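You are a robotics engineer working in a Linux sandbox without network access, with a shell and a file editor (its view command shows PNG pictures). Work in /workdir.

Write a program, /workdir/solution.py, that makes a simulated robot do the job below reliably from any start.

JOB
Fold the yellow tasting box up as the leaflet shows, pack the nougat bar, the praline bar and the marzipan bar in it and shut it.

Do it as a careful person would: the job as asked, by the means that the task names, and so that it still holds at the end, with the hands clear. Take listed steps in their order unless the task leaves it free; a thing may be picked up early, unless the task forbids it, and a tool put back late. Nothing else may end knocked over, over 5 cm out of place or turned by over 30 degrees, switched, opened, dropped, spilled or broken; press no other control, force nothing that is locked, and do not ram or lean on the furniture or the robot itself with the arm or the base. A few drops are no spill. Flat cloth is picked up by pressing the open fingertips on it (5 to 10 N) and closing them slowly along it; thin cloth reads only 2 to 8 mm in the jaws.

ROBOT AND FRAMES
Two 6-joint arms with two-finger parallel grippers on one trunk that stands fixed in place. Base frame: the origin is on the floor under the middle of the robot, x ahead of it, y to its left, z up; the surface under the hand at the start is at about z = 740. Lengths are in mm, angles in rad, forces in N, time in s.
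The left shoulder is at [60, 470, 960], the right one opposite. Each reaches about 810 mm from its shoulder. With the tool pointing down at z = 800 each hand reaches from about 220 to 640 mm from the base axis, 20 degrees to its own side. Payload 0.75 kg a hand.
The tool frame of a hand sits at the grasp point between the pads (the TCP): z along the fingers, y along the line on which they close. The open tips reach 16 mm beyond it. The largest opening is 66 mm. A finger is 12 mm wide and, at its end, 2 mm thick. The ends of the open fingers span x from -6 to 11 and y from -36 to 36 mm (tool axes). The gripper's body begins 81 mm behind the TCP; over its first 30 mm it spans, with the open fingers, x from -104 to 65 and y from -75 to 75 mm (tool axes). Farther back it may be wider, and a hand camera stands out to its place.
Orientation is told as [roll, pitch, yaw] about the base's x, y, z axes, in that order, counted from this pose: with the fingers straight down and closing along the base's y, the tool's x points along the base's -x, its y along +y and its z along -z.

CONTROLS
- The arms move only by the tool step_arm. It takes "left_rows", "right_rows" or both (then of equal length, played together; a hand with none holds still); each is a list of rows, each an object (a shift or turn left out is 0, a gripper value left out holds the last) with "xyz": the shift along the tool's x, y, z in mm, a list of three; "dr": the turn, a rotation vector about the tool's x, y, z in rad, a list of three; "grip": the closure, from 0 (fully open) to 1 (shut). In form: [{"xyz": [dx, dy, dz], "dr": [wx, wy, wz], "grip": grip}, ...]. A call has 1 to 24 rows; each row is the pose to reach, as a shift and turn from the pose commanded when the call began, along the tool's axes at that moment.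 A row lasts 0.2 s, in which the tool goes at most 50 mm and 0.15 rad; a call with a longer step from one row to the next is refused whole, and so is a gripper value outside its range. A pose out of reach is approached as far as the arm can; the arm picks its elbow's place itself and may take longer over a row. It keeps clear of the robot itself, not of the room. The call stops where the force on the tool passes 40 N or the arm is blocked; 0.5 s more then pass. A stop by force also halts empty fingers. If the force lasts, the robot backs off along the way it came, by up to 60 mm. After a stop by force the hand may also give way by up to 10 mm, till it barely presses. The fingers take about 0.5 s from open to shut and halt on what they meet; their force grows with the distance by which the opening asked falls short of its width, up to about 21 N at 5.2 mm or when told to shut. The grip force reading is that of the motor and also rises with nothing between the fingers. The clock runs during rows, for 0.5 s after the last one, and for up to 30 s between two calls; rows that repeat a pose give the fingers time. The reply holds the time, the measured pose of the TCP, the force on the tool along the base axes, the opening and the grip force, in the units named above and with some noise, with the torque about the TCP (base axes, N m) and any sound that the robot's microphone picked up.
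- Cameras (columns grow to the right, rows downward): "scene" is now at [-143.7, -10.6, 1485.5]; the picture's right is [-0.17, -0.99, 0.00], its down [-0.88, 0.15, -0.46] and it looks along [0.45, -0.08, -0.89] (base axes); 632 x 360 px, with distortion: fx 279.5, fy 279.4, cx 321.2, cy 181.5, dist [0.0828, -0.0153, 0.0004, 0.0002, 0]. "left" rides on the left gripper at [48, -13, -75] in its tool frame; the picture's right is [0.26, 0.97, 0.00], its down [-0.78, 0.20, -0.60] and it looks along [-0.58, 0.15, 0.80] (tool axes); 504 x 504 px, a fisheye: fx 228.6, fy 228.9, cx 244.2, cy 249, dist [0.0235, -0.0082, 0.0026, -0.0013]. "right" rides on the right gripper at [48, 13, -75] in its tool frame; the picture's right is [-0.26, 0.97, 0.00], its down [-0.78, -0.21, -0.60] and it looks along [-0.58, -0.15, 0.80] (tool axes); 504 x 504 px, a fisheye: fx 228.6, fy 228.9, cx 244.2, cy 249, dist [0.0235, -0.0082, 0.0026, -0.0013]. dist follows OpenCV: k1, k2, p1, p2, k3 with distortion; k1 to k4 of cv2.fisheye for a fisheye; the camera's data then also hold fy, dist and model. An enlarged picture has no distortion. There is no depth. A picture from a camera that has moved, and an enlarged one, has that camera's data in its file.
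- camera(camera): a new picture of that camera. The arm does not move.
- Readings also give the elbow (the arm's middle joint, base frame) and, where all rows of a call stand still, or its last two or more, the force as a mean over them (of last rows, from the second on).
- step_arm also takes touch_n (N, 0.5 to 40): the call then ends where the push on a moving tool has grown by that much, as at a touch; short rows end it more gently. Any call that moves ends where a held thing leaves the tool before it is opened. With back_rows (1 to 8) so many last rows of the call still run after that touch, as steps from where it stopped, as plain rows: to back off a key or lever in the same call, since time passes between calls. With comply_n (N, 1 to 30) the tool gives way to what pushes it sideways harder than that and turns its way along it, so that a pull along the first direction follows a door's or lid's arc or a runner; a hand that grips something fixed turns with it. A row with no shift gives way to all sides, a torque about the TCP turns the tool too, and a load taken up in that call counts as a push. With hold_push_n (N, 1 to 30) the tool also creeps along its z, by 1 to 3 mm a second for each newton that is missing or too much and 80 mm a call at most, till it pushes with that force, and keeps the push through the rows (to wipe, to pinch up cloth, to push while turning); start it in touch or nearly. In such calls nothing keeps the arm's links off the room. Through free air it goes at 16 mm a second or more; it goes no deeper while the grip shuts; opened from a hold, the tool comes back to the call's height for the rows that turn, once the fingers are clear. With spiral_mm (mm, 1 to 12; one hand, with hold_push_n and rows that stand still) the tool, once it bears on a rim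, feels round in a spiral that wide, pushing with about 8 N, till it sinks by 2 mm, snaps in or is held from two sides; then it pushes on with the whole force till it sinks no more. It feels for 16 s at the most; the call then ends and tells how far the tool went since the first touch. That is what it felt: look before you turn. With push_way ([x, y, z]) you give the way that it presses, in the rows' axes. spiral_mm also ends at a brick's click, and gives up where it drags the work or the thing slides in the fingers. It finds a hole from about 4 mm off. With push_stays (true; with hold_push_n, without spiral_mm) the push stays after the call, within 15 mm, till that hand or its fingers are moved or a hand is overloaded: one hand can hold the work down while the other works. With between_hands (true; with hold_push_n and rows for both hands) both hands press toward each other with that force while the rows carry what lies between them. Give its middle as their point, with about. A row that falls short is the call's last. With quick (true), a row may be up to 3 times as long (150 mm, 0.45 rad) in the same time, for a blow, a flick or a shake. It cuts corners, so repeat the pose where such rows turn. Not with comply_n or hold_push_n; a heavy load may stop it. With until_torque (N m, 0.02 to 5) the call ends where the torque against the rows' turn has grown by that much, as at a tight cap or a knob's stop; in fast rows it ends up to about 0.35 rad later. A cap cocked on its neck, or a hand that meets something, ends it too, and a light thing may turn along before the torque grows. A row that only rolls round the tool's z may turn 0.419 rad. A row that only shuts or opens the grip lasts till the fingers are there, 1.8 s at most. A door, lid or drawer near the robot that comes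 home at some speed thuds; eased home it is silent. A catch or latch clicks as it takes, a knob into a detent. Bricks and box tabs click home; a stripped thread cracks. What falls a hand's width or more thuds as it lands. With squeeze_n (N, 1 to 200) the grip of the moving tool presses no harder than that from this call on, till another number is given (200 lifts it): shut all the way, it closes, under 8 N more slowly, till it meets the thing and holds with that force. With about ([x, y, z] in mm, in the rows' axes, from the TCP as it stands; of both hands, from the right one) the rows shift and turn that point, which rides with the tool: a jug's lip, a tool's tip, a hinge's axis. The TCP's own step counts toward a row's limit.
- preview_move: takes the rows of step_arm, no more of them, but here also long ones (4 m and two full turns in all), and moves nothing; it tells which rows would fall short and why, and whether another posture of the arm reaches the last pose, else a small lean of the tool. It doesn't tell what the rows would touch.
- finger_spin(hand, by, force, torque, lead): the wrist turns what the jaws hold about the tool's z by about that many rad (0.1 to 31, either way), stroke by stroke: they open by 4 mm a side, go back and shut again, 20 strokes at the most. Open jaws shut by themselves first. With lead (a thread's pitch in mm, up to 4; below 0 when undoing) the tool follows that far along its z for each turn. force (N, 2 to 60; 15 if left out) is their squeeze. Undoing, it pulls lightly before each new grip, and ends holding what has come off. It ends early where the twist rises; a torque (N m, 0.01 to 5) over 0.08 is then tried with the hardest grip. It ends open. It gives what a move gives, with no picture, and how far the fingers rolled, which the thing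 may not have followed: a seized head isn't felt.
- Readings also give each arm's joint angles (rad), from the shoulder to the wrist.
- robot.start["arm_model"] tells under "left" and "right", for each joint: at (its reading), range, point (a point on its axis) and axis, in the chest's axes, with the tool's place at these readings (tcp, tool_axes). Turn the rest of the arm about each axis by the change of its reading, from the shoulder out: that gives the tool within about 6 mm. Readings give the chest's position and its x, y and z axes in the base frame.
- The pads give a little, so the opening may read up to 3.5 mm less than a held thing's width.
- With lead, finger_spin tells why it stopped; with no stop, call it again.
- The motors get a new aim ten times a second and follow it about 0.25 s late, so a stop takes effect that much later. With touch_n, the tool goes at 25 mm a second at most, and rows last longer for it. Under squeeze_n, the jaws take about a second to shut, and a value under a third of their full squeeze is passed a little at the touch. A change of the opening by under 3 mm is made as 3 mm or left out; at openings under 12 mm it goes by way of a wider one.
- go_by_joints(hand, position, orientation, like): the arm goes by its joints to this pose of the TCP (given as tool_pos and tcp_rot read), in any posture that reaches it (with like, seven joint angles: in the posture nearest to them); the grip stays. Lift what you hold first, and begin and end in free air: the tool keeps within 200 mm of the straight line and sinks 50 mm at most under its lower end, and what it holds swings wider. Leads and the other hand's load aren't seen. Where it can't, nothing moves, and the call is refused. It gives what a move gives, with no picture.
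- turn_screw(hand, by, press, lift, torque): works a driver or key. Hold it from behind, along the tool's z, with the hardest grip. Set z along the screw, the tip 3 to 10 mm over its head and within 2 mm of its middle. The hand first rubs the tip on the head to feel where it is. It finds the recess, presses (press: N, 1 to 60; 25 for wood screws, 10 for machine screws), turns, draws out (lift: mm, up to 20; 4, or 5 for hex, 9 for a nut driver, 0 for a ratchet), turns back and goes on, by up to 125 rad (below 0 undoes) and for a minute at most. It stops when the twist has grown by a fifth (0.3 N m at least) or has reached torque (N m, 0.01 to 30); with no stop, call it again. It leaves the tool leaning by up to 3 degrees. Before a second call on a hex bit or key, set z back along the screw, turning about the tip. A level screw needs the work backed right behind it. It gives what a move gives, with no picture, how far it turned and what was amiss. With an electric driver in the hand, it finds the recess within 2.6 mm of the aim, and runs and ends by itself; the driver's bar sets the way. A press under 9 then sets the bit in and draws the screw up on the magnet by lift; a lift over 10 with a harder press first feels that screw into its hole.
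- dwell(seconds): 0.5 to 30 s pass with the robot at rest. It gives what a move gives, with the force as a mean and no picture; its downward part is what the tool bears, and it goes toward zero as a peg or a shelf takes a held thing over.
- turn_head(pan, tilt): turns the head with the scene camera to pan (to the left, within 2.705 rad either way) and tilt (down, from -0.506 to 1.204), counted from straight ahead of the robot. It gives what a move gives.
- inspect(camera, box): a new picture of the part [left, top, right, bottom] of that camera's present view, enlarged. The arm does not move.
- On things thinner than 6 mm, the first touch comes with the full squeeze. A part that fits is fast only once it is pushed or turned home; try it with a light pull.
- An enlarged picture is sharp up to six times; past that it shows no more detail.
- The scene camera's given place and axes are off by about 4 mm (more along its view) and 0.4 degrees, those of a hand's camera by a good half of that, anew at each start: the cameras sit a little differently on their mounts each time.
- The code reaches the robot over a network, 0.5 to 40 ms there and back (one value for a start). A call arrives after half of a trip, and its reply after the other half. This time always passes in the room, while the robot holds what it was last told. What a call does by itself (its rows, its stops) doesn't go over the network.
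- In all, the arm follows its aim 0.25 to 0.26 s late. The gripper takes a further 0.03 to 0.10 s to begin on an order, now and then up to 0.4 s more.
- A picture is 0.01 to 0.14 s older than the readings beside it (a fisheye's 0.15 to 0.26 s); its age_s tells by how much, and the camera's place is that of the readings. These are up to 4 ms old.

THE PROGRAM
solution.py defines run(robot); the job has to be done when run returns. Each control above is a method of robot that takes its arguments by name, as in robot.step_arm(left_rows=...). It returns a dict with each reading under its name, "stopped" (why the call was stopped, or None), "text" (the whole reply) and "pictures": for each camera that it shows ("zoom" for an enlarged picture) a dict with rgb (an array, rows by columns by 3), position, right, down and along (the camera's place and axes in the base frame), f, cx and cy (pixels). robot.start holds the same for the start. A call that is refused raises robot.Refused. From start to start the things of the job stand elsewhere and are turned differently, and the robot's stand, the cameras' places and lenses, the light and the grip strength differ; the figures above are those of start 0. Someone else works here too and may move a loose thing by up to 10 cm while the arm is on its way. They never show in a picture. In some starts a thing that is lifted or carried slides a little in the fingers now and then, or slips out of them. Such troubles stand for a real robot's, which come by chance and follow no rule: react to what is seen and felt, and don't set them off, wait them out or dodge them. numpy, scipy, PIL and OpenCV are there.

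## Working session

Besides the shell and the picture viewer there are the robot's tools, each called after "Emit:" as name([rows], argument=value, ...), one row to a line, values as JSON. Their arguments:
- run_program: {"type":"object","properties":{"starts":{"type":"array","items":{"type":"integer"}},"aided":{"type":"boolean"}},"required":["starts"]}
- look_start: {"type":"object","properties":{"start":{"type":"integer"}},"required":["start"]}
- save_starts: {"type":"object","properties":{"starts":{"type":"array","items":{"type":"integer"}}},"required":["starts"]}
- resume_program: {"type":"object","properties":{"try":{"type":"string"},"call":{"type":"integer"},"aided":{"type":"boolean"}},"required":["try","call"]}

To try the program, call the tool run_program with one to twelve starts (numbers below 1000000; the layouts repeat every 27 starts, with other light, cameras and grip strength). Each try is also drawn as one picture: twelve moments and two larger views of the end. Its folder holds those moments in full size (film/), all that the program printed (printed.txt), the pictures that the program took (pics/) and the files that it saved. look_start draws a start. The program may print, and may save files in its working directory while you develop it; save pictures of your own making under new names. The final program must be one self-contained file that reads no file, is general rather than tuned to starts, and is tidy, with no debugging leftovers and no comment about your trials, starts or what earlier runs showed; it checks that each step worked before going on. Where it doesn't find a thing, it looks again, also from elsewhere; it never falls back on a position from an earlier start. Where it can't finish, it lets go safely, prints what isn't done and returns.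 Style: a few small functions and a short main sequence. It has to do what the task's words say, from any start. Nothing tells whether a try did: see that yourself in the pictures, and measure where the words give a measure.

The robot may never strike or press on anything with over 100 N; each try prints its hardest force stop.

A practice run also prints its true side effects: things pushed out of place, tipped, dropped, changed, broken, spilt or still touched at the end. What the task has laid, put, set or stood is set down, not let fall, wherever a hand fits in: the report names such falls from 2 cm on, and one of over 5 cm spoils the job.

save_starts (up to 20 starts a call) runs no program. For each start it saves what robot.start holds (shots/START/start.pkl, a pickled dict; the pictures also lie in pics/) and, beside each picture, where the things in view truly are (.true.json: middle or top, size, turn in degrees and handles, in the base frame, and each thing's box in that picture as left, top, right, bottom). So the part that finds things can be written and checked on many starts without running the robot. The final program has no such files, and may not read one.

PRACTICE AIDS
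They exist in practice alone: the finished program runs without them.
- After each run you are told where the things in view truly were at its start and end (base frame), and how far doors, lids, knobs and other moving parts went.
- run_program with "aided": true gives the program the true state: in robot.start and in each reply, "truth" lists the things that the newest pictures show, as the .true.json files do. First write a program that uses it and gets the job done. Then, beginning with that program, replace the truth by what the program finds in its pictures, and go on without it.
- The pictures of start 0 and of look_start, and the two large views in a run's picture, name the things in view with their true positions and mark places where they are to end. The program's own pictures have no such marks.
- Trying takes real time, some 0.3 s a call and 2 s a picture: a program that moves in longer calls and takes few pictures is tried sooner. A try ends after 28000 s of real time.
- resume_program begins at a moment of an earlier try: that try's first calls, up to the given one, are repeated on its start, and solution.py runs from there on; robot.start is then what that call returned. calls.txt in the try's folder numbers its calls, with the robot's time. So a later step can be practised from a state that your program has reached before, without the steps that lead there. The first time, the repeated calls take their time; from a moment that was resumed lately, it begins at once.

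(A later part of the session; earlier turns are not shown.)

```bash
cd /workdir && ls && wc -l src/*.py && cat src/h_main.py && cat mk.sh && cat e_full.py && cat e_shut.py
```

```text
__pycache__
a.txt
an.py
an2.py
b.txt
cal.pkl
chk.py
dev.py
e.py
e064.py
e_full.py
e_prev.py
e_sh.py
e_shut.py
ed.py
full.py
lag.npy
last.sh
lib.py
lib0.py
ls.sh
m.png
m2.png
mk.sh
mock.py
mont.py
p.py
pics
poses.pkl
rect.py
rect_raw.png
rl.sh
runs
shots
show.py
shut_r.pkl
sm.py
solution.py
src
src_090
src_098
src_105
src_106
src_108
src_old1
start0
stiff.py
t.py
t1.py
t10.py
t11.py
t12.py
t13.py
t14.py
t15.py
t16.py
t17.py
t18.py
t19.py
t2.py
t20.py
t21.py
t22.py
t23.py
t24.py
t25.py
t26.py
t27.py
t28.py
t29.py
t3.py
t30.py
t31.py
t32.py
t33.py
t34.py
t35.py
t36.py
t37.py
t38.py
t39.py
t4.py
t40.py
t41.py
t42.py
t43.py
t44.pkl
t44.py
t5.py
t6.py
t7.py
t8.py
t9.py
tmpvis.py
top.py
tr.py
vis0.py
x.py
   84 src/a_head.py
  271 src/b_arm.py
   93 src/c_see.py
  205 src/d_box.py
  157 src/e_find.py
  468 src/f_fold.py
  128 src/g_bars.py
  168 src/h_main.py
 1574 total


# ---------------------------------------------------------------- the job

def find_box(rig):
    park(*rig.arms)
    rig.play({arm: arm.swing(hand_pose([420, -130 * arm.side, 860], lean(20, 90 * arm.side), Y)) for arm in rig.arms})
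    rig.feel_friction()
    for arm in rig.arms:
        picture = rig.call("camera", camera=arm.name)["pictures"][arm.name]
        arm.mount = find_mount(picture, inv(arm.read_pose()) @ camera_pose(picture), 66)
    park(*rig.arms)
    rig.call("turn_head", pan=0, tilt=0.9)
    rig.scene = rig.call("camera", camera="scene")["pictures"]["scene"]
    rig.box = Box(on_table(450, 0))
    search_box(scene_view(rig), rig.box)
    survey(rig)


def let_go(rig):
    """Eases off, opens the jaws that may hold something and draws the hands back along their fingers."""
    for arm in rig.arms:
        with suppress(Trouble):
            arm.move(arm.pose())
            arm.jaws((arm.gap() + 26) * (arm.gap() > 1.5), squeeze_n=200)
    for arm in rig.arms:
        with suppress(Trouble):
            arm.move(shift(15 * Z) @ arm.aim() @ shift(-30 * Z))


def attempt(rig, action, *arguments):
    """Runs an action, takes the hands away and tells whether it ran to its end."""
    try:
        action(rig, *arguments)
        return True
    except Trouble as why:
        print(f"{action.__name__}: {why}")
        let_go(rig)
        return False
    finally:
        park(*rig.arms)


def set_out(rig, goal, slack=10):
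    """Brings the box to within so many mm of a pose on the table."""
    rig.place = goal
    for _ in range(8):
        distance, angle = offset(rig.box, goal)
        if distance < slack and abs(angle) < 2 + slack / 5 and not rig.box.lid_down:
            return
        attempt(rig, slide, goal)
        survey(rig)
    raise Trouble("the box cannot be brought into place")


def persist(rig, action, *arguments, ranges=None, done=lambda: True):
    """Repeats an action until it has run through and the box, measured anew, shows it done."""
    for slack in 35, 20, 10, 10:
        set_out(rig, rig.place, slack)
        finished = attempt(rig, action, *arguments)
        survey(rig, ranges)
        if finished and done():
            return
    raise Trouble(f"{action.__name__} has failed four times")


def fold(rig, name, least, action, *arguments):
    """Persists until a crease stays folded by at least so many degrees."""
    persist(rig, action, *arguments, ranges={name: range(0, 116, 3)}, done=lambda: rig.box.angles[name] >= least)


def clear_table(rig):
    """Puts aside the bars that lie where the box will be worked on."""
    for name in WRAPPERS:
        for _ in range(5):
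            bar = locate_bar(rig, name)
            if not in_the_way(*apply(bar, BAR).T[:2]).any():
                break
            attempt(rig, put_aside, name, bar, free_spot(scene_view(rig), bar[:3, 3], in_the_way))
        else:
            raise Trouble(f"the {name} bar cannot be put aside")


def make_room(rig, bar):
    """Keeps the box in reach and far enough from a bar that lies beside it for a finger to get between."""
    x, y, _ = apply(inv(rig.box.pose), bar[:3, 3])
    if 75 < abs(x) < 122 and abs(y) < 100:
        set_out(rig, on_table(NEAR[0, 3], bar[1, 3] + 145 * np.sign(x), -90))
    else:
        set_out(rig, rig.place, 30)


def lay_out(rig):
    clear_table(rig)
    set_out(rig, NEAR)
    clear_table(rig)


def fold_sides(rig):
    for arm in rig.right, rig.left:
        fold(rig, arm.name + " side", 76, fold_side, arm)


def fold_ears(rig):
    for arm in rig.left, rig.right:
        for end, name in (-1, "front"), (1, "back"):
            fold(rig, f"{arm.name} {name} ear", 75, fold_ear, arm, end)


def fold_front(rig):
    set_out(rig, front_place(rig.right))
    fold(rig, "front wall", 30, raise_front)
    persist(rig, bend_inner_wall)
    persist(rig, lock_front)


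def fold_back(rig):
    clear_table(rig)
    set_out(rig, ACROSS)
    fold(rig, "back wall", 28, raise_back)


def fold_lid(rig):
    set_out(rig, ACROSS, 20)
    fold(rig, "lid flap", 40, bend_on_lid, rig.left, "lid flap", 95, (0, 162), 90)
    for arm, slack, spot, heading in (rig.left, 10, (30, 156), 165), (rig.right, 20, (14, 156), 28):
        set_out(rig, shift(-8 * X) @ NEAR, slack)
        fold(rig, arm.name + " lid wing", 82, bend_on_lid, arm, arm.name + " lid wing", 155, spot, heading)


def fill(rig):
    """Goes on till each bar has been set down in the box and is seen to lie there."""
    bars, placed = {name: locate_bar(rig, name) for name in WRAPPERS}, {}
    slots = dict(zip(sorted(bars, key=lambda name: bars[name][1, 3]), (45, 0, -45)))
    for number in range(18):
        waiting = [name for name in slots if not (packed(rig.box, bars[name]) and (placed.get(name) or number > 9))]
        if not waiting:
            return
        name = waiting[0]
        make_room(rig, bars[name])
        placed[name] = attempt(rig, put_in, name, bars[name], slots[name])
        rig.place = NEAR if placed[name] else rig.place
        survey(rig)
        bars = {name: locate_bar(rig, name) for name in WRAPPERS}
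    raise Trouble("not all bars are in the box")


def shut(rig):
    set_out(rig, ACROSS)
    persist(rig, shut_lid, ranges={"back wall": range(40, 91, 5), "lid": range(15, 101, 5), "lid flap": (35, 55, 85)},
            done=lambda: rig.box.angles["lid"] >= 85)


STEPS = find_box, lay_out, fold_sides, fold_ears, fold_front, fold_back, fold_lid, fill, shut


def run(robot):
    rig = Rig(robot)
    for number, step in enumerate(STEPS):
        try:
            step(rig)
        except Trouble as why:
            let_go(rig)
            with suppress(Trouble):
                park(*rig.arms)
            print(f"Stopped: {why}. Not done: {', '.join(s.__name__.replace('_', ' ') for s in STEPS[number:])}.")
            return
    print("The box is folded, packed and shut.")
#!/bin/sh
cd /workdir; cat src/*.py dev.py $EXTRA e.py > solution.py; python3 chk.py
def experiment(robot):
    VERB[0]=1; FAILS[0]=7; steps(Rig(robot),0,9)
def experiment(robot):
    rig=where_from(robot,('111_start83',564),('111_start83',593),('111_start82',544),('111_start87',537),('111_start87',566),('109_start61',581),('109_start61',614)); WATCH[0]=1
    R={"back wall": range(40, 91, 5), "lid": range(15, 101, 5), "lid flap": (35, 55, 85)}
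    if rig.box.angles['lid']>20: survey(rig,R)
    attempt(rig,shut_lid); survey(rig,R); lidstate(rig,'end')
```

```bash
cd /workdir && cat src/a_head.py src/b_arm.py
```

```text
"""Fold the tasting box, pack the three bars and shut it, with two soft-jointed arms."""
import re
from contextlib import suppress
from itertools import product
from types import SimpleNamespace

import cv2
import numpy as np
from scipy.optimize import least_squares
from scipy.spatial.transform import Rotation

# Lengths are in mm. Poses are 4 x 4 matrices. A hand's frame has the tool's axes and its
# origin between the fingertips.
X, Y, Z = np.eye(3)
TABLE = 740.0
ON_CARD = TABLE + 4.5  # the height of a leaning hand whose fingertips press on the flat blank
TIP = np.array([3.3, 0.0, 15.2])  # from the TCP


class Trouble(Exception):
    """Something did not work."""


def require(condition, complaint):
    if not condition:
        raise Trouble(complaint)


# ---------------------------------------------------------------- geometry

def unit(v):
    return np.asarray(v, float) / np.linalg.norm(v)


def shift(*v):
    m = np.eye(4)
    m[:3, 3] = np.ravel(v)
    return m


def turn(vector, about=(0, 0, 0)):
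    """The turn by a rotation vector about a point."""
    m = np.eye(4)
    m[:3, :3] = cv2.Rodrigues(np.asarray(vector, float))[0]
    m[:3, 3] = about - m[:3, :3] @ about
    return m


def spin(axis, degrees, about=(0, 0, 0)):
    return turn(unit(axis) * np.radians(degrees), about)


def inv(m):
    return np.linalg.inv(m)


def rotvec(m):
    return Rotation.from_matrix(m[:3, :3]).as_rotvec()


def apply(m, points):
    return np.asarray(points, float) @ m[:3, :3].T + m[:3, 3]


def between(a, b, t):
    m = turn(rotvec(b @ inv(a)) * t) @ a
    m[:3, 3] = a[:3, 3] + t * (b[:3, 3] - a[:3, 3])
    return m


def hand_pose(point, along, across, part=(0, 0, 0)):
    """The hand pose with its fingers along `along`, its y near `across` and `part` at `point`."""
    z = unit(along)
    x = unit(np.cross(across, z))
    m = shift(point)
    m[:3, :3] = np.column_stack([x, np.cross(z, x), z])
    return m @ shift(-np.asarray(part, float))


def lean(tilt, heading):
    """Straight down, leant by `tilt` degrees toward `heading` degrees."""
    t, h = np.radians([tilt, heading])
    return np.array([np.sin(t) * np.cos(h), np.sin(t) * np.sin(h), -np.cos(t)])



# ---------------------------------------------------------------- arms

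LOW = np.array([-3.0, -1.75, 0.30, -2.95, 0.12, -2.95])
HIGH = np.array([3.0, 1.17, 3.05, 2.95, 2.10, 2.95])
BODY = np.array([(20, 75, -90), (20, -75, -90), (-20, 75, -90), (-20, -75, -90), (62, 0, -90), (-107, 25, -97),
                 (-107, -25, -97)])  # the outermost corners of a gripper's body
FINGER = np.array([(x * s, y, z) for x, thick, z in ((6, 2, 0), (30, 36, -56), (30, 60, -86)) for y in (0, thick)
                   for s in (1, -1)])  # the corners of a finger, from its pad outward
STIFFNESS = np.array([43, 265, 227, 10, 37, 10]) * 1e3  # N mm a radian
# How far the command has to lead each joint against its friction, going forward and going back.
FRICTION = np.array([[3, 1, 3, 3, 2, 3], [-3, -38, -10, -3, -8, -3]]) * 1e-3
TRIM = np.array([60, 25, 20, 100, 40, 50]) * 1e-3  # the most that is added to make up for a lag


def links(side, q):
    """The frames of the six joints and of the hand; side is 1 on the right, -1 on the left."""
    steps = (shift(60, -470 * side, 960) @ turn(Z * side * q[0]), turn(Y * q[1]),
             shift(60, 0, 300) @ turn(Y * q[2]), shift(0, 0, 300) @ turn(Z * side * q[3]),
             turn(Y * q[4]), turn(Z * side * q[5]), shift(200 * Z + TIP))
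    frames = [steps[0]]
    for step in steps[1:]:
        frames.append(frames[-1] @ step)
    return frames


def joint_axes(side, q):
    """The direction of each joint's axis and a point on it."""
    frames = links(side, q)[:6]
    return (np.array([m[:3, :3] @ a for m, a in zip(frames, (Z * side, Y, Y, Z * side, Y, Z * side))]),
            np.array([m[:3, 3] for m in frames]))


def jacobian(side, q, point):
    axes, pivots = joint_axes(side, q)
    return np.cross(axes, point - pivots).T


def solve(side, pose):
    """The joint angles for a hand pose, with the elbow up and the wrist bent forward."""
    w = apply(pose, -200 * Z - TIP) - [60, -470 * side, 960]
    upper, crook = np.hypot(60, 300), np.arctan2(60, 300)
    d = min(np.linalg.norm(w), upper + 299.9)
    waist = np.arctan2(w[1], w[0])
    shoulder = (np.arctan2(np.hypot(w[0], w[1]), w[2]) - crook
                - np.arccos((upper ** 2 + d ** 2 - 300 ** 2) / (2 * upper * d)))
    elbow = np.pi + crook - np.arccos((upper ** 2 + 300 ** 2 - d ** 2) / (600 * upper))
    m = inv(turn(Z * waist) @ turn(Y * (shoulder + elbow))) @ pose
    return np.array([side * waist, shoulder, elbow, side * np.arctan2(m[1, 2], m[0, 2]),
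                     np.arccos(np.clip(m[2, 2], -1, 1)), side * np.arctan2(m[2, 1], -m[2, 0])])


def leeway(q):
    """How far the joints are from the nearest of their limits."""
    return min((q - LOW).min(), (HIGH - q).min())


def within_reach(joints):
    """Whether postures leave room for corrections: no joint is near a limit and the elbow stays bent."""
    return leeway(joints) > 0.08 and joints[:, 2].min() > 0.7


def headroom(pose):
    """How far the gripper's body is above the table."""
    return apply(pose, BODY)[:, 2].min() - TABLE


def short_steps(rows):
    """The hands' commands row by row after the first, with rows put in where a step is too long."""
    result = []
    for old, new in zip(rows, rows[1:]):
        pairs = [(a, b, gap) for (a, _), (b, gap) in zip(old, new)]
        count = 1 + int(max(max(np.linalg.norm(b[:3, 3] - a[:3, 3]) / 46, np.linalg.norm(rotvec(b @ inv(a))) / 0.145)
                            for a, b, _ in pairs))
        result += [[(between(a, b, (i + 1) / count), gap) for a, b, gap in pairs] for i in range(count)]
    return result


class Arm:
    """One arm. Goals are true hand poses; `error` is the joints' true angle less their reading.

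    A path is a list of (joint goal, strain, opening); the strain is the extra command that makes
    the soft joints push with a force.
    """

    def __init__(self, rig, name):
        self.rig, self.name, self.side = rig, name, 1 if name == "right" else -1
        self.error, self.opening, self.friction = np.zeros(6), self.gap(), FRICTION.copy()
        self.take_readings()

    def take_readings(self):
        """At the start and after a stop the robot's command is about the one that keeps the hand where it is."""
        self.goal, self.lead, self.strain = self.read_joints(), self.friction.mean(0), np.zeros(6)
        self.command, self.unsure = links(self.side, self.goal + self.lead)[-1], True

    def set_command(self):
        """Tells the robot outright the command from which the rows are counted."""
        angles = Rotation.from_matrix(self.command[:3, :3] * [-1, 1, -1]).as_euler("xyz")
        self.rig.call("go_by_joints", hand=self.name, position=apply(self.command, -TIP).tolist(),
                      orientation=angles.tolist(), like=list(self.rig.reply[self.name + "_joint angles"]))
        self.unsure = False

    def read_pose(self):
        reply = self.rig.reply
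        m = shift(reply[self.name + "_tool_pos"])
        m[:3, :3] = Rotation.from_euler("xyz", reply[self.name + "_tcp_rot"]).as_matrix() * [-1, 1, -1]
        return m @ shift(TIP)

    def read_joints(self):
        return solve(self.side, self.read_pose())

    def pose(self):
        """Where the hand is."""
        return links(self.side, self.read_joints() + self.error)[-1]

    def aim(self):
        """Where the hand was last sent."""
        return links(self.side, self.goal + self.error)[-1]

    def lag(self):
        return np.linalg.norm((self.aim() - self.pose())[:3, 3])

    def gap(self):
        return self.rig.reply[self.name + "_finger_gap"]

    def line(self, poses, speed=80, forces=(0, 0, 0), part=(0, 0, 0), gaps=None, trim=0):
        """The path along straight lines through the poses, `part` pushing with a force at each."""
        path, a, start, opening = [], self.aim(), self.strain, self.opening
        gaps = np.broadcast_to(opening if gaps is None else gaps, len(poses))
        for b, force, gap in zip(poses, np.broadcast_to(forces, (len(poses), 3)), gaps):
            end = force @ jacobian(self.side, solve(self.side, b), apply(b, part)) / STIFFNESS + trim
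            length = np.linalg.norm(b[:3, 3] - a[:3, 3]) + 250 * np.abs(end - start).max()
            count = int(max(length / (0.2 * speed), np.linalg.norm(rotvec(b @ inv(a))) / min(0.13, speed / 600))) + 1
            for t in np.arange(1, count + 1) / count:
                path.append((solve(self.side, between(a, b, t)) - self.error, start + t * (end - start),
                             opening + t * (gap - opening)))
            a, start, opening = b, end, gap
        return path

    def swing(self, pose, gap=None):
        """The path on which the fingertips go straight to the pose and the wrist's joints turn evenly."""
        first, last = self.goal + self.error, solve(self.side, pose)
        a, b = self.aim()[:3, 3], pose[:3, 3]
        count = int(max(np.linalg.norm(b - a) / 40, np.abs(last - first)[3:].max() / 0.13)) + 1
        joints = np.linspace(first, last, count + 1)
        for q, point in zip(joints[:-1], np.linspace(a, b, count + 1)):
            for _ in range(4):
                tip = links(self.side, q)[-1][:3, 3]
                j = jacobian(self.side, q, tip)[:, :3]
                q[:3] += np.linalg.solve(j.T @ j + 400 * np.eye(3), j.T @ (point - tip))
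        return [(q - self.error, np.zeros(6), self.opening if gap is None else gap) for q in joints[1:]]

    def commands(self, path):
        """The poses and openings to command for a path, each joint led by its friction."""
        if (min(leeway(row[0]) for row in path) < min(0, leeway(self.goal) - 0.01)
                or min(headroom(links(self.side, row[0] + self.error)[-1]) for row in path) < 5):
            raise Trouble(f"the {self.name} hand cannot reach there")
        track = []
        for q, strain, self.opening in path:
            step = q + strain - self.goal - self.strain
            share = np.clip(np.abs(step) / 0.002, 0, 1)
            self.lead += share * (np.where(step > 0, *self.friction) - self.lead)
            self.goal, self.strain = q, strain
            track.append((links(self.side, q + strain + self.lead)[-1], self.opening))
        return track

    def move(self, *poses, speed=80, forces=(0, 0, 0), part=(0, 0, 0), gaps=None, **options):
        self.rig.play({self: self.line(poses, speed, forces, part, gaps)}, **options)

    def track(self, poses, forces=(0, 0, 0), gaps=None):
        """Goes through the poses one by one and pushes the harder the more the hand lags."""
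        trim, gaps = np.zeros(6), np.broadcast_to(self.opening if gaps is None else gaps, len(poses))
        for pose, force, gap in zip(poses, np.broadcast_to(forces, (len(poses), 3)), gaps):
            self.rig.play({self: self.line([pose], 50, force, gaps=gap, trim=trim)})
            trim = np.clip(trim + 0.65 * (self.goal - self.read_joints()), -TRIM, TRIM)

    def settle(self):
        """Makes up for what the free hand still lacks of its goal."""
        for _ in range(3):
            if self.lag() < 2:
                break
            self.lead += np.clip(self.goal - self.read_joints(), -0.02, 0.02)
            self.jaws(self.opening, rows=1)

    def rise(self, height=90):
        """Eases off and lifts the hand straight up to a height over the table."""
        here = self.aim()
        self.move(here, shift(0, 0, max(0, TABLE + height - here[2, 3])) @ here, speed=120)

    def press(self, force, depth=0):
        """Pushes where the hand is, or so much lower; a stop by force only means that less will do."""
        here = self.aim()
        try:
            self.move(shift(-depth * Z) @ here, forces=force, speed=40, rest=1)
        except Trouble:
            self.move(shift(-0.6 * depth * Z) @ here, forces=0.6 * force, speed=40)

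    def feel_card(self):
        """The height at which the fingertips press on flat card corrects the camera's distance from them."""
        self.mount[:3, 3] *= 1 + 0.005 * np.clip(self.pose()[2, 3] - ON_CARD, -6, 6)

    def travel(self, pose, gap=None, **options):
        self.rig.play({self: self.swing(pose, gap)}, **options)

    def jaws(self, gap, rows=3, **options):
        self.rig.play({self: [(self.goal, self.strain, gap)] * rows}, **options)


class Rig:
    """The robot with its latest readings."""

    def __init__(self, robot):
        self.robot, self.reply, self.clicks = robot, robot.start, 0
        self.box, self.place = None, None  # the box and where it is meant to stand
        self.scene, self.lift = None, 0.0  # the scene camera's data and how much higher it is than told
        self.arms = self.left, self.right = Arm(self, "left"), Arm(self, "right")

    def other(self, arm):
        return self.left if arm is self.right else self.right

    def call(self, control, **arguments):
        try:
            reply = getattr(self.robot, control)(**arguments)
        except self.robot.Refused as why:
            raise Trouble(f"{control} was refused: {why}") from why
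        if "left_tool_pos" in reply:
            self.reply = reply
        self.clicks += " ".join(re.findall("heard:.*", reply["text"])).count("click")
        return reply

    def feel_friction(self):
        """Rocks all joints a little, to learn how far they lag."""
        middles = {arm: arm.goal for arm in self.arms}
        for turn_number in range(7):
            back = turn_number % 2
            self.play({arm: [(q + (0.5 - back) * 0.02 * k, np.zeros(6), arm.opening) for k in (1, 2, 2)]
                       for arm, q in middles.items()})
            for arm in middles:
                arm.friction[back] += 0.35 * (arm.goal - arm.read_joints()) * [0, 1, 1, 0, 1, 0]

    def send(self, arms, steps, options):
        rows = {}
        for arm, track in zip(arms, zip(*steps)):
            moves = [(shift(TIP) @ inv(arm.command) @ m @ shift(-TIP), gap) for m, gap in track]
            rows[arm.name + "_rows"] = [dict(xyz=m[:3, 3].tolist(), dr=rotvec(m).tolist(),
                                             grip=float(np.clip(1 - gap / 66, 0, 1))) for m, gap in moves]
        reply = self.call("step_arm", **rows, **options)
        for arm, (command, _) in zip(arms, steps[-1]):
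            arm.command = command
        return reply

    def play(self, paths, rest=0, **options):
        """Runs paths, one for each arm given, side by side, and rests for so many rows."""
        arms, count = list(paths), max(len(path) for path in paths.values()) + rest
        steps = list(zip(*[arm.commands(path + path[-1:] * (count - len(path))) for arm, path in paths.items()]))
        while steps:
            steps = short_steps([[(arm.command, 0) for arm in arms]] + steps)
            reply = self.send(arms, steps[:24], options)
            slipped = re.search(r"row (\d+).*left the tool", reply["stopped"] or "")
            short = max(map(float, re.findall(r"short by ([\d.]+) mm", reply["text"])), default=0)
            if slipped:
                idle = [arm for arm in self.arms if arm not in arms]
                steps, arms = [step + [(arm.command, arm.opening) for arm in idle] for step in steps], arms + idle
                for arm in arms:
                    arm.command, arm.unsure = links(arm.side, arm.read_joints() + arm.friction.mean(0))[-1], True
            elif reply["stopped"] or short > 3:
                for arm in self.arms if reply["stopped"] else arms:
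                    arm.take_readings()
                raise Trouble(f"a move fell short: {reply['stopped'] or 'out of reach'}")
            steps = steps[max(int(slipped[1]) - 1, 1) if slipped else 24:]
```

```bash
cd /workdir && cat src/f_fold.py
```

```text
# ---------------------------------------------------------------- handling the box

# Places near the rim of the flat blank on which a fingertip may press.
RIM = np.array([*product((-100, 100), range(-75, 76, 25), [2]), *product((-90, 90), (145, 175), [2]),
                *product(range(-60, 61, 20), (-85, 195), [2])])


def park(*arms):
    """Lifts the hands together and takes them out of the scene camera's way."""
    rig, homes = arms[0].rig, {arm: hand_pose([300, -400 * arm.side, 980], -Z, Y) for arm in arms}
    for aside in 0, 12, 24, 24:
        low, paths = min(arm.aim()[2, 3] for arm in arms) - TABLE, {}
        for arm in arms:
            here = arm.aim()
            lift = np.clip(TABLE + 200 - here[2, 3], 0, max(0, 90 - low)) * Z
            away = unit(([420, -300 * arm.side, 0] - here[:3, 3]) * [1, 1, 0])
            paths[arm] = arm.line([here] * (aside == 0) + [shift(lift + aside * away) @ here], 120)
        try:
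            rig.play(paths)
            require(max(arm.lag() for arm in arms) < 25, "a hand is caught")
            rig.play({arm: arm.swing(home) for arm, home in homes.items()})
            break
        except Trouble:
            for arm in arms:
                arm.take_readings()
    for arm in arms:
        if arm.unsure:
            arm.set_command()


def approach(arm, pose, gap):
    arm.travel(pose, gap, rest=1)
    look(arm)


def offset(box, goal):
    """How far the box is from a pose, in mm and in degrees."""
    return np.linalg.norm(goal[:2, 3] - box.pose[:2, 3]), np.degrees(rotvec(goal @ inv(box.pose))[2])


def follow_rim(arm, ways, angle):
    """The place on the moving blank's rim that suits the arm best and the hand's poses on it, or None."""
    points = np.array([apply(way, RIM) for way in ways])
    stretch = np.linalg.norm(points[..., :2] - [280, -550 * arm.side], axis=2)
    for best in (stretch + 3 * np.maximum(abs(points[..., 0] - 395) - 80, 0)).max(0).argsort()[:6]:
        poses = [shift(point) @ spin(Z, a + abs(angle) / 3 * arm.side) @ hand_pose(0 * Z, lean(23, 90 * arm.side), Y)
                 for point, a in zip(points[:, best], np.linspace(-angle / 2, angle / 2, len(ways)))]
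        if within_reach(np.array([solve(arm.side, pose) for pose in poses])):
            return RIM[best], poses
    return None


def shove(rig, goal):
    """Slides the flat blank to a pose under the fingertips, turning it 65 degrees at most."""
    box, paths = rig.box, {}
    step = apply(goal, MIDDLE) - apply(box.pose, MIDDLE)
    angle = np.clip(offset(box, goal)[1], -65, 65) * (np.linalg.norm(step) < 60)
    ways = [shift(t * step) @ box.pose @ spin(Z, t * angle, MIDDLE)
            for t in np.linspace(0, 1, 3 + int(np.linalg.norm(step) / 12 + abs(angle) / 5))]
    tracks = {arm: track for arm in rig.arms if (track := follow_rim(arm, ways, angle))}
    require(tracks, "the blank is out of reach")
    for arm, (spot, poses) in tracks.items():
        approach(arm, shift(55 * Z) @ poses[0], 0)
        poses[0][:3, 3] = apply(box.pose, spot)
    rig.play({arm: arm.line([shift(9 * Z) @ poses[0]]) for arm, (_, poses) in tracks.items()})
    rig.play({arm: arm.line(poses[:1], 25, -11 * Z) for arm, (_, poses) in tracks.items()})
    for arm, (_, poses) in tracks.items():
        arm.feel_card()
        steps = np.diff(poses, axis=0)[:, :3, 3]
        paths[arm] = [arm.line([pose], forces=2.5 * step / (np.linalg.norm(step) + 2) - 11 * Z)[-1]
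                      for pose, step in zip(poses[1:], steps)]
    rig.play(paths)
    box.pose = ways[-1]


def take_box(rig):
    """Pinches the locked front wall or, before that, a side; gives the arm."""
    box = rig.box
    if box.locked:
        arm, grip = rig.right, hand_pose([0, -58, 17], -Z - 0.2 * X, -Y)
    else:
        arm = rig.left if box.angles["left side"] > 60 else rig.right
        grip = hand_pose([83 * arm.side, -25, 19], -Z, -X)
    approach(arm, shift(70 * Z) @ box.pose @ grip, 36)
    arm.move(box.pose @ grip)
    arm.jaws(0, rows=6, squeeze_n=8)
    require(1 < arm.gap() < 13, "the wall is not in the hand")
    return arm


def release(arm):
    arm.jaws(arm.gap() + 22, squeeze_n=200)
    arm.rise(80)


def rock_back(rig):
    """Rocks the box from its lid back onto its base, by the inside of the front wall."""
    def at(angle):
        return hand_pose(apply(rig.box.pose @ spin(X, angle, crease("back wall")[0]), 162 * Y), lean(25, 90), Y)

    approach(rig.right, shift(40 * Z) @ at(90), 0)
    rig.right.move(*map(at, range(100, 156, 11)), speed=40, rest=3)
    rig.box.lid_down = False


def slide(rig, goal):
    """Takes a step toward a pose: the box is put on its base, or moved flat, or moved by a wall."""
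    box = rig.box
    if box.lid_down:
        rock_back(rig)
    elif box.angles["right side"] < 60:
        shove(rig, goal)
    else:
        arm = take_box(rig)
        arm.move(*[between(box.pose, goal, t) @ inv(box.pose) @ arm.aim() for t in np.linspace(0, 1, 6)], speed=60)
        arm.settle()
        box.pose = goal
        release(arm)


def hold(arm, x, y, tilt=30, force=17, propped=False):
    """Presses the box onto the table with the shut fingertips; while it is propped up, a look would mislead."""
    at = arm.rig.box.hands(lean(tilt, 90 + 90 * arm.side), -X)
    arm.travel(at(x, y, 65), 0, rest=1)
    if not propped:
        look(arm)
    arm.move(at(x, y, 12), at(x, y, 2))
    arm.press(-force * Z)
    if not propped:
        arm.feel_card()


class Finger:
    """The outer finger of an open hand, placed by its tip's distance out from a crease and its height."""

    def __init__(self, arm, name, tilt=48, along=0):
        point, axis = crease(name)
        self.arm, self.box, self.name, self.tilt = arm, arm.rig.box, name, tilt
        self.origin, self.out = point * [1, 1, 0] + along * axis, np.cross(Z, axis)
        self.flip = -1 if self.out[0] > 0.5 else 1

    def part(self, gap=66):
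        return (gap / 2 + 0.5) * self.flip * Y

    def at(self, distance, height, gap=66):
        at = self.box.hands(-self.vector(90 - self.tilt), self.flip * self.out, self.part(gap))
        return at(self.origin + distance * self.out + height * Z)

    def place(self):
        """The tip's distance and height as they are."""
        tip = apply(inv(self.box.pose) @ self.arm.pose(), self.part()) - self.origin
        return tip @ self.out, tip[2]

    def vector(self, degrees):
        return np.cos(np.radians(degrees)) * self.out + np.sin(np.radians(degrees)) * Z

    def behind(self, degrees, radius, gap=66):
        """The pose in which the tip touches the back of a panel that is folded so far."""
        point = radius * self.vector(degrees) + CARD / 2 * (Z + self.vector(degrees - 90))
        return self.at(point @ self.out, point[2], gap)

    def move(self, poses, forces=((0, 0, 0),), speed=50):
        """Goes through the poses, pushing with forces that are given in the box's frame."""
        self.arm.move(*poses, forces=[self.box.way(force) for force in forces], part=self.part(), speed=speed)

    def land(self, distance):
        """Comes down close over the table and looks."""
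        self.arm.travel(self.at(distance + 3, 55), 66)
        self.arm.move(self.at(distance, 13), rest=1)
        look(self.arm)

    def feel_table(self, distance):
        """Comes down gently; gives the height at which the tip rests."""
        self.move([self.at(distance, -1)], speed=15)
        return self.place()[1]

    def slide_under(self, distance, height):
        """Goes in level and clear of the table, on which the leaning finger would jam."""
        self.move([self.at(self.place()[0], height), self.at(distance, height)], speed=25)
        self.arm.settle()

    def pry(self, edge, lever, angles):
        """Lifts flat card by the tip's friction on its edge, round a hinge that is `lever` away."""
        self.land(edge + 10)
        self.move([self.at(edge, self.feel_table(edge + 6) - 2.5)], [-3 * self.out], 20)
        self.move([self.at(edge, 5)], [-3 * self.out], 6)
        require(self.place()[0] < edge + 4, "the finger has not reached the card")
        arc = [(lever - 1) * self.vector(a) for a in angles]
        self.move([self.at(edge - lever + p @ self.out, 1 + p[2]) for p in arc],
                  [0.7 * self.vector(a + 90) - 3 * self.vector(a) for a in angles], 60)

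    def sweep(self, top, radius, seconds):
        """Bends the panel that lies on the finger to `top` degrees and holds it there, so that it keeps a bend."""
        for force in 4, 7, 10, 13:
            self.move([self.at(radius - 4, 15)], [force * Z])
            if self.place()[1] > 11:
                break
        self.arm.track([self.at(radius - 4, 14, gap) for gap in (52, 38, 24)], 3 * Z, (52, 38, 24))
        self.arm.track([self.behind(a, radius, 24) for a in [*range(55, top - 8, 15), top, top]])
        self.arm.rig.call("dwell", seconds=seconds)
        self.box.angles[self.name] = 0.58 * top
        self.arm.move(self.at(-5, radius + 5, 24), self.at(12, 44, 24), self.at(40, 62, 24))


# ---------------------------------------------------------------- folding

# Where the box stands for the steps: with its lid away from the robot, or to the left.
NEAR, ACROSS = on_table(370, 0, -90), on_table(385, -55)
# While the jaws roll the front wall: the inner fingertip's y and z in the box's frame, its push along both, the opening.
ROLL = np.array([(-78, 58, 0, 0, 44), (-63, 61, 0.4, 0, 44), (-51, 56, 0.4, -2, 44), (-44, 47, 0, -4, 44),
                 (-42, 38, -0.5, -5, 44), (-42, 31, -1, -5, 44), (-44, 25, -2, -5, 42), (-47, 20, -2, -4, 36)])
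# While the shut fingers guide the flap in: their tips' y and z and their push along both.
GUIDING = np.array([(-80, 54, 0, 0), (-64, 54, 2, 1), (-55, 51, 2.5, 1), (-49, 48, 2, 0.5), (-48, 46, 2, 0)])
# The angles of the back wall, the lid and the open hand that pushes them, with a finger on each.
CLOSING = [(55, 5, 52), (78, 12, 66), (88, 32, 62), (90, 50, 48), (90, 56, 44), (90, 61, 41)]


def fold_side(rig, arm):
    """Folds up the side by that arm. The flat blank is first tipped up, which lets the fingers under."""
    other, name = rig.other(arm), arm.name + " side"
    finger = Finger(arm, name)
    if rig.box.angles["right side"] < 25:
        hold(other, -103 * arm.side, 0, 18, 13)
        lifter = Finger(arm, name, 18)
        lifter.pry(37, 200, [*range(4, 52, 6), 52, *range(46, 12, -6)])
        lifter.move([lifter.at(55, 55)])
        arm.travel(finger.at(55, 55))
        finger.move([finger.at(50, 10)], speed=80)
        finger.slide_under(26, 7)
        other.rise(35)
        hold(other, -38 * arm.side, 20, 25, propped=True)
        rig.box.angles.update({name: 11, other.name + " side": 15})
        look(arm, 8)
    else:
        hold(other, -38 * arm.side, 20)
        finger.land(50)
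        finger.slide_under(24, finger.feel_table(48) + 2.5)
    finger.sweep(141, 27, 15)


def fold_ear(rig, arm, end):
    """Pinches an ear from above and twists it far in; end is -1 at the front and 1 at the back."""
    box, side, name = rig.box, arm.name + " side", f"{arm.name} {'front' if end < 0 else 'back'} ear"

    def at(angle, height=99):
        point = [arm.side * height, end * (92 - 0.21 * (height - 99)), CARD / 2]
        return (box.frames()[side] @ spin(crease(name)[1], angle, crease(name)[0])
                @ hand_pose(point, [-arm.side, 0.21 * end, 0], end * arm.side * Z))

    hold(rig.other(arm), -38 * arm.side, -20 * end)
    first = max(box.angles[name] + np.arange(0, 17, 4), key=lambda a: min(leeway(solve(arm.side, at(a)) - arm.error), 0.08))
    approach(arm, at(first, 140), 30)
    arm.move(at(first))
    arm.jaws(0, squeeze_n=200)
    require(1 < arm.gap() < 6, f"the {name} is not in the hand")
    box.angles.update({side: 86, name: 84})
    arm.move(*map(at, np.linspace(first, 165, 9)[1:]), speed=100, rest=10)
    box.angles[side] = 90
    arm.move(*map(at, np.linspace(165, 88, 5)[1:]), speed=100)
    arm.jaws(20)
    arm.move(at(88, 150))
    box.angles[side] = 83


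def front_place(arm):
    """The place at which the hand just fits between the robot and the flat front wall."""
    pose = hand_pose([290, 0, TABLE], lean(35, 0), -X)
    read = links(arm.side, solve(arm.side, pose) - arm.error)[-1]
    return on_table(419 + apply(pose - read, BODY[0])[0], 0, -90)


def raise_front(rig):
    """Lifts the box by a side to get a finger under the front wall, and bends that up."""
    left, finger = take_box(rig), Finger(rig.right, "front wall", 18, 12)
    finger.land(88)
    held = left.aim()
    left.move(shift(33 * Z) @ held)
    finger.move([finger.at(85, 9)], speed=25)
    rig.right.settle()
    finger.tilt = 35
    finger.move([finger.at(66, 5)], speed=35)
    require(finger.place()[0] < 74, "the finger has not got under the front wall")
    left.move(shift(12 * Z) @ held)
    release(left)
    hold(left, -25, 25, propped=True)
    finger.tilt = 33
    arc = ((8, 55), (16, 38), (35, 29), (55, 27), (75, 27), (97, 27))
    finger.move([finger.behind(*step) for step in arc],
                [2.2 * finger.vector(a + 90) - np.cos(np.radians(a)) * finger.out for a, _ in arc])
    rig.call("dwell", seconds=1)
    finger.move([finger.at(20, 25), finger.at(62, 22)], speed=80)
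    rig.box.angles.update({"front wall": 48, "wall top": 5})


def face_front(rig, most):
    """Measures the front wall and the inner wall with the right hand's camera, which sees them from the end."""
    rig.right.travel(rig.box.hands(-Z - 0.36 * X, -Y)(45, -40, 100), 40, rest=1)
    look(rig.right, ranges={"front wall": range(20, 95, 2), "inner wall": range(0, most, 8)})


def ready_to_roll(box):
    return min(box.angles["front wall"], box.angles["inner wall"]) >= 28


def bend_inner_wall(rig):
    """Pinches the inner wall above its crease and bends it inward, so that it will hook over the ears.

    That pushes the front wall down, so it is raised again by the same pinch.
    """
    box, right = rig.box, rig.right

    def at(wall, inner, reach=9):
        point = [45, -61.5, CARD / 2] + 43 * lean(90 + wall, -90) + reach * lean(90 + inner, -90)
        return box.hands(lean(90 - max(inner, 65), 90) - 0.36 * X, -Y)(point)

    hold(rig.left, -25, 25)
    face_front(rig, 70)
    if not ready_to_roll(box):
        angles = box.angles["front wall"], box.angles["front wall"] + box.angles["wall top"] + box.angles["inner wall"]
        right.move(shift(20 * Z) @ at(*angles, 59), at(*angles, 54), at(*angles))
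        right.settle()
        right.jaws(0, squeeze_n=200)
        require(1 < right.gap() < 6, "the inner wall is not in the hand")
        right.move(at(45, 85), at(40, 105), at(34, 126), forces=[-5 * Z, -7 * Z, -7 * Z], speed=50, rest=10)
        right.move(at(55, 112), at(80, 118), at(48, 100))
        right.jaws(30)
        right.move(at(48, 100, 54))
        box.angles.update({"front wall": 45, "inner wall": 47})
        face_front(rig, 70)
    require(ready_to_roll(box), "the front does not stay bent")


def hold_front(arm, x, y, heading):
    """Lays the broad side of the shut fingers on the front wall, with the tips beyond it."""
    at = arm.rig.box.hands(lean(62, heading), -lean(90, heading))
    approach(arm, at([x, y, 80] - 30 * lean(90, heading)), 0)
    arm.move(at(x, y, 52), at(x, y, 42))
    arm.settle()


def roll_front(rig):
    """Rolls the inner wall over the ears between the jaws, and keeps it pinched."""
    box, right, at = rig.box, rig.right, rig.box.hands(-Z - 0.2 * X, -Y)
    hold(rig.left, -25, 25)
    face_front(rig, 165)
    if box.angles["front wall"] < 75:
        edge = apply(inv(box.pose) @ box.frames()["inner wall"], -139.5 * Y)
        right.move(at(45, -132, 95), at(45, -129, min(edge[2] - 8, 58)), gaps=44)
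        right.track([at(45, y - gap / 2, z) for y, z, _, _, gap in ROLL], [box.way(0, *f) for f in ROLL[:, 2:4]], ROLL[:, 4])
    else:
        right.move(at(45, -54, 60), at(45, -54, 20))
    for number, height in enumerate((16, 9, 13, 9)):
        right.move(at(45, -55, height + 3), at(45, -57, height), forces=-2 * Z, gaps=[22, 0], rest=6)
        if number and right.gap() < 10.5:
            break
    require(6 < right.gap() < 18, "the inner wall has not come down")
    box.angles.update({**LOCKED, "wall top": 70, "inner wall": 110})


def click_front(rig, y):
    """Presses on the pinched wall with the left hand, while the pinch is varied; tells whether its tabs clicked."""
    box, left, clicks = rig.box, rig.left, rig.clicks
    left.move(left.aim(), left.aim() @ shift(-70 * Z), shift(0, 90, 20) @ left.aim() @ shift(-70 * Z), speed=120)
    left.travel(box.hands(lean(62, 18), -X)(-170, -70, 85))
    hold_front(left, -40, y, 18)
    for force, squeeze in (14, 8), (17, 4), (2, 200), (18, 200), (21, 3):
        rig.right.jaws(0, squeeze_n=squeeze)
        left.press(box.way(0, force / 12, -force))
        if rig.clicks > clicks:
            return True
    rig.right.jaws(0, squeeze_n=200)
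    return False


def lock_front(rig):
    """Rolls the front wall and presses it home. The jaws then open wide, since a wall that springs back would wedge them."""
    box = rig.box
    try:
        roll_front(rig)
        box.locked = any(click_front(rig, y) for y in (-47, -50, -44))
    finally:
        rig.right.jaws(36 if box.locked else 66, squeeze_n=200)
    require(box.locked, "the tabs have not clicked")
    box.angles.update(LOCKED)


def bend_on_lid(rig, arm, name, top, spot, heading):
    """Bends a wing or the flap, while the other hand has rocked the box onto its lid and presses that down."""
    box, other, finger = rig.box, rig.other(arm), Finger(arm, name)
    at = box.hands(lean(33, heading), lean(90, heading) * (1 if heading > 135 else -1))

    def arc(first, last):
        return [at(apply(spin(X, a, crease("back wall")[0]), [*spot, 2])) for a in np.linspace(first, last, 5)]

    arm.travel(finger.at(84, 55), 66)
    approach(other, arc(70, 13)[0], 0)
    other.move(*arc(70, 13), speed=50)
    finger.move([finger.at(80, 13), finger.at(30, 13), finger.at(12, 5)])
    arm.settle()
    other.move(*arc(13, 0), speed=50)
    other.press(-14 * Z)
    box.lid_down, box.angles[name] = True, max(box.angles[name], 24)
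    look(arm, 10)
    finger.move([finger.at(14, 1)], [-Z])
    finger.sweep(top, 22, 5)


def on_lid(wall, lid, reach=85, off=0):
    """A point on the lid's outer face and the way to push there, both in the box's frame."""
    shape = Box(np.eye(4))
    shape.angles.update({"back wall": wall, "lid": lid})
    frame = shape.frames()["lid"]
    return apply(frame, [0, 99.7 + reach, -off]), frame[:3, 2]


def raise_back(rig):
    """Tips the tray to get the left hand under the lid, and pushes the back wall upright by the lid."""
    box, left, right, at = rig.box, rig.left, take_box(rig), rig.box.hands(lean(50, -90), Y)
    points, ways = zip(*[on_lid(wall, wall / 20, 70) for wall in (30, 45, 60, 75, 88)])
    approach(left, at(0, 270, 90), 0)
    held = right.aim()
    right.move(box.pose @ spin(X, 14, -63 * Y) @ inv(box.pose) @ held)
    left.move(at(0, 260, 20), at(0, 218, 20))
    right.move(held)
    right.jaws(0, squeeze_n=200)
    right.press(box.way(0, 2, -10))
    left.move(at(0, 195, 25), *[at(p) for p in points], forces=[0 * Z] + [2 * box.way(w) for w in ways], speed=70, rest=5)
    left.move(*[at(p) for p in points[:1:-1]], at(on_lid(45, 0, off=35)[0]), at(0, 240, 120))
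    box.angles.update({"back wall": 39, "lid": 2})
    release(right)


def shut_lid(rig):
    """The left hand brings the lid over and backs the box; the right guides the flap in behind the front wall.

    The flap's edge clings to the guiding finger, which therefore works up and down until the lid has sunk.
    """
    box, left, right = rig.box, rig.left, rig.right
    guide, behind = box.hands(lean(24, 90), Y, 1.7 * Y), box.hands(lean(46, -90), Y)

    def push(steps, force=2.5, rest=1):
        points, ways = zip(*[on_lid(wall, lid, 52) for wall, lid, _ in steps])
        left.move(*[box.hands(lean(step[2], -90), Y, -33 * Y)(point) for step, point in zip(steps, points)],
                  forces=[force * box.way(way) for way in ways], part=-33 * Y, speed=60, rest=rest)
        box.angles.update(zip(("back wall", "lid"), steps[-1]))

    hold_front(right, 0, -43, 90)
    right.press(box.way(0, 4, -14))
    approach(left, behind(-115, 100, 95), 66)
    left.move(behind(-115, 260, 100), behind(0, 265, 85), behind(0, 236, 48), behind(0, 175, 40))
    push(CLOSING[:5])
    right.move(right.aim(), shift(10 * Z) @ right.aim() @ shift(-40 * Z), shift(box.way(0, -95, 80)) @ right.aim())
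    push(CLOSING[5:])
    approach(right, guide(0, -135, 85), 0)
    right.move(guide(0, -92, 54), rest=1)
    look(right)
    right.track([guide(0, y, z) for y, z in GUIDING[:, :2]], [box.way(0, *force) for force in GUIDING[:, 2:]])
    push([(90, 80, 30)], 6)
    for _ in range(5):
        if apply(left.pose(), -33 * Y)[2] < TABLE + 47:
            break
        right.move(guide(-4, -48, 57), guide(4, -48, 42), forces=box.way(0, 2, 0), speed=40)
    right.move(guide(0, -60, 49), speed=15)
    right.move(guide(0, -90, 70))
    push([(88, 90, 24)], 7, 10)
    box.angles["lid flap"] = 85
```

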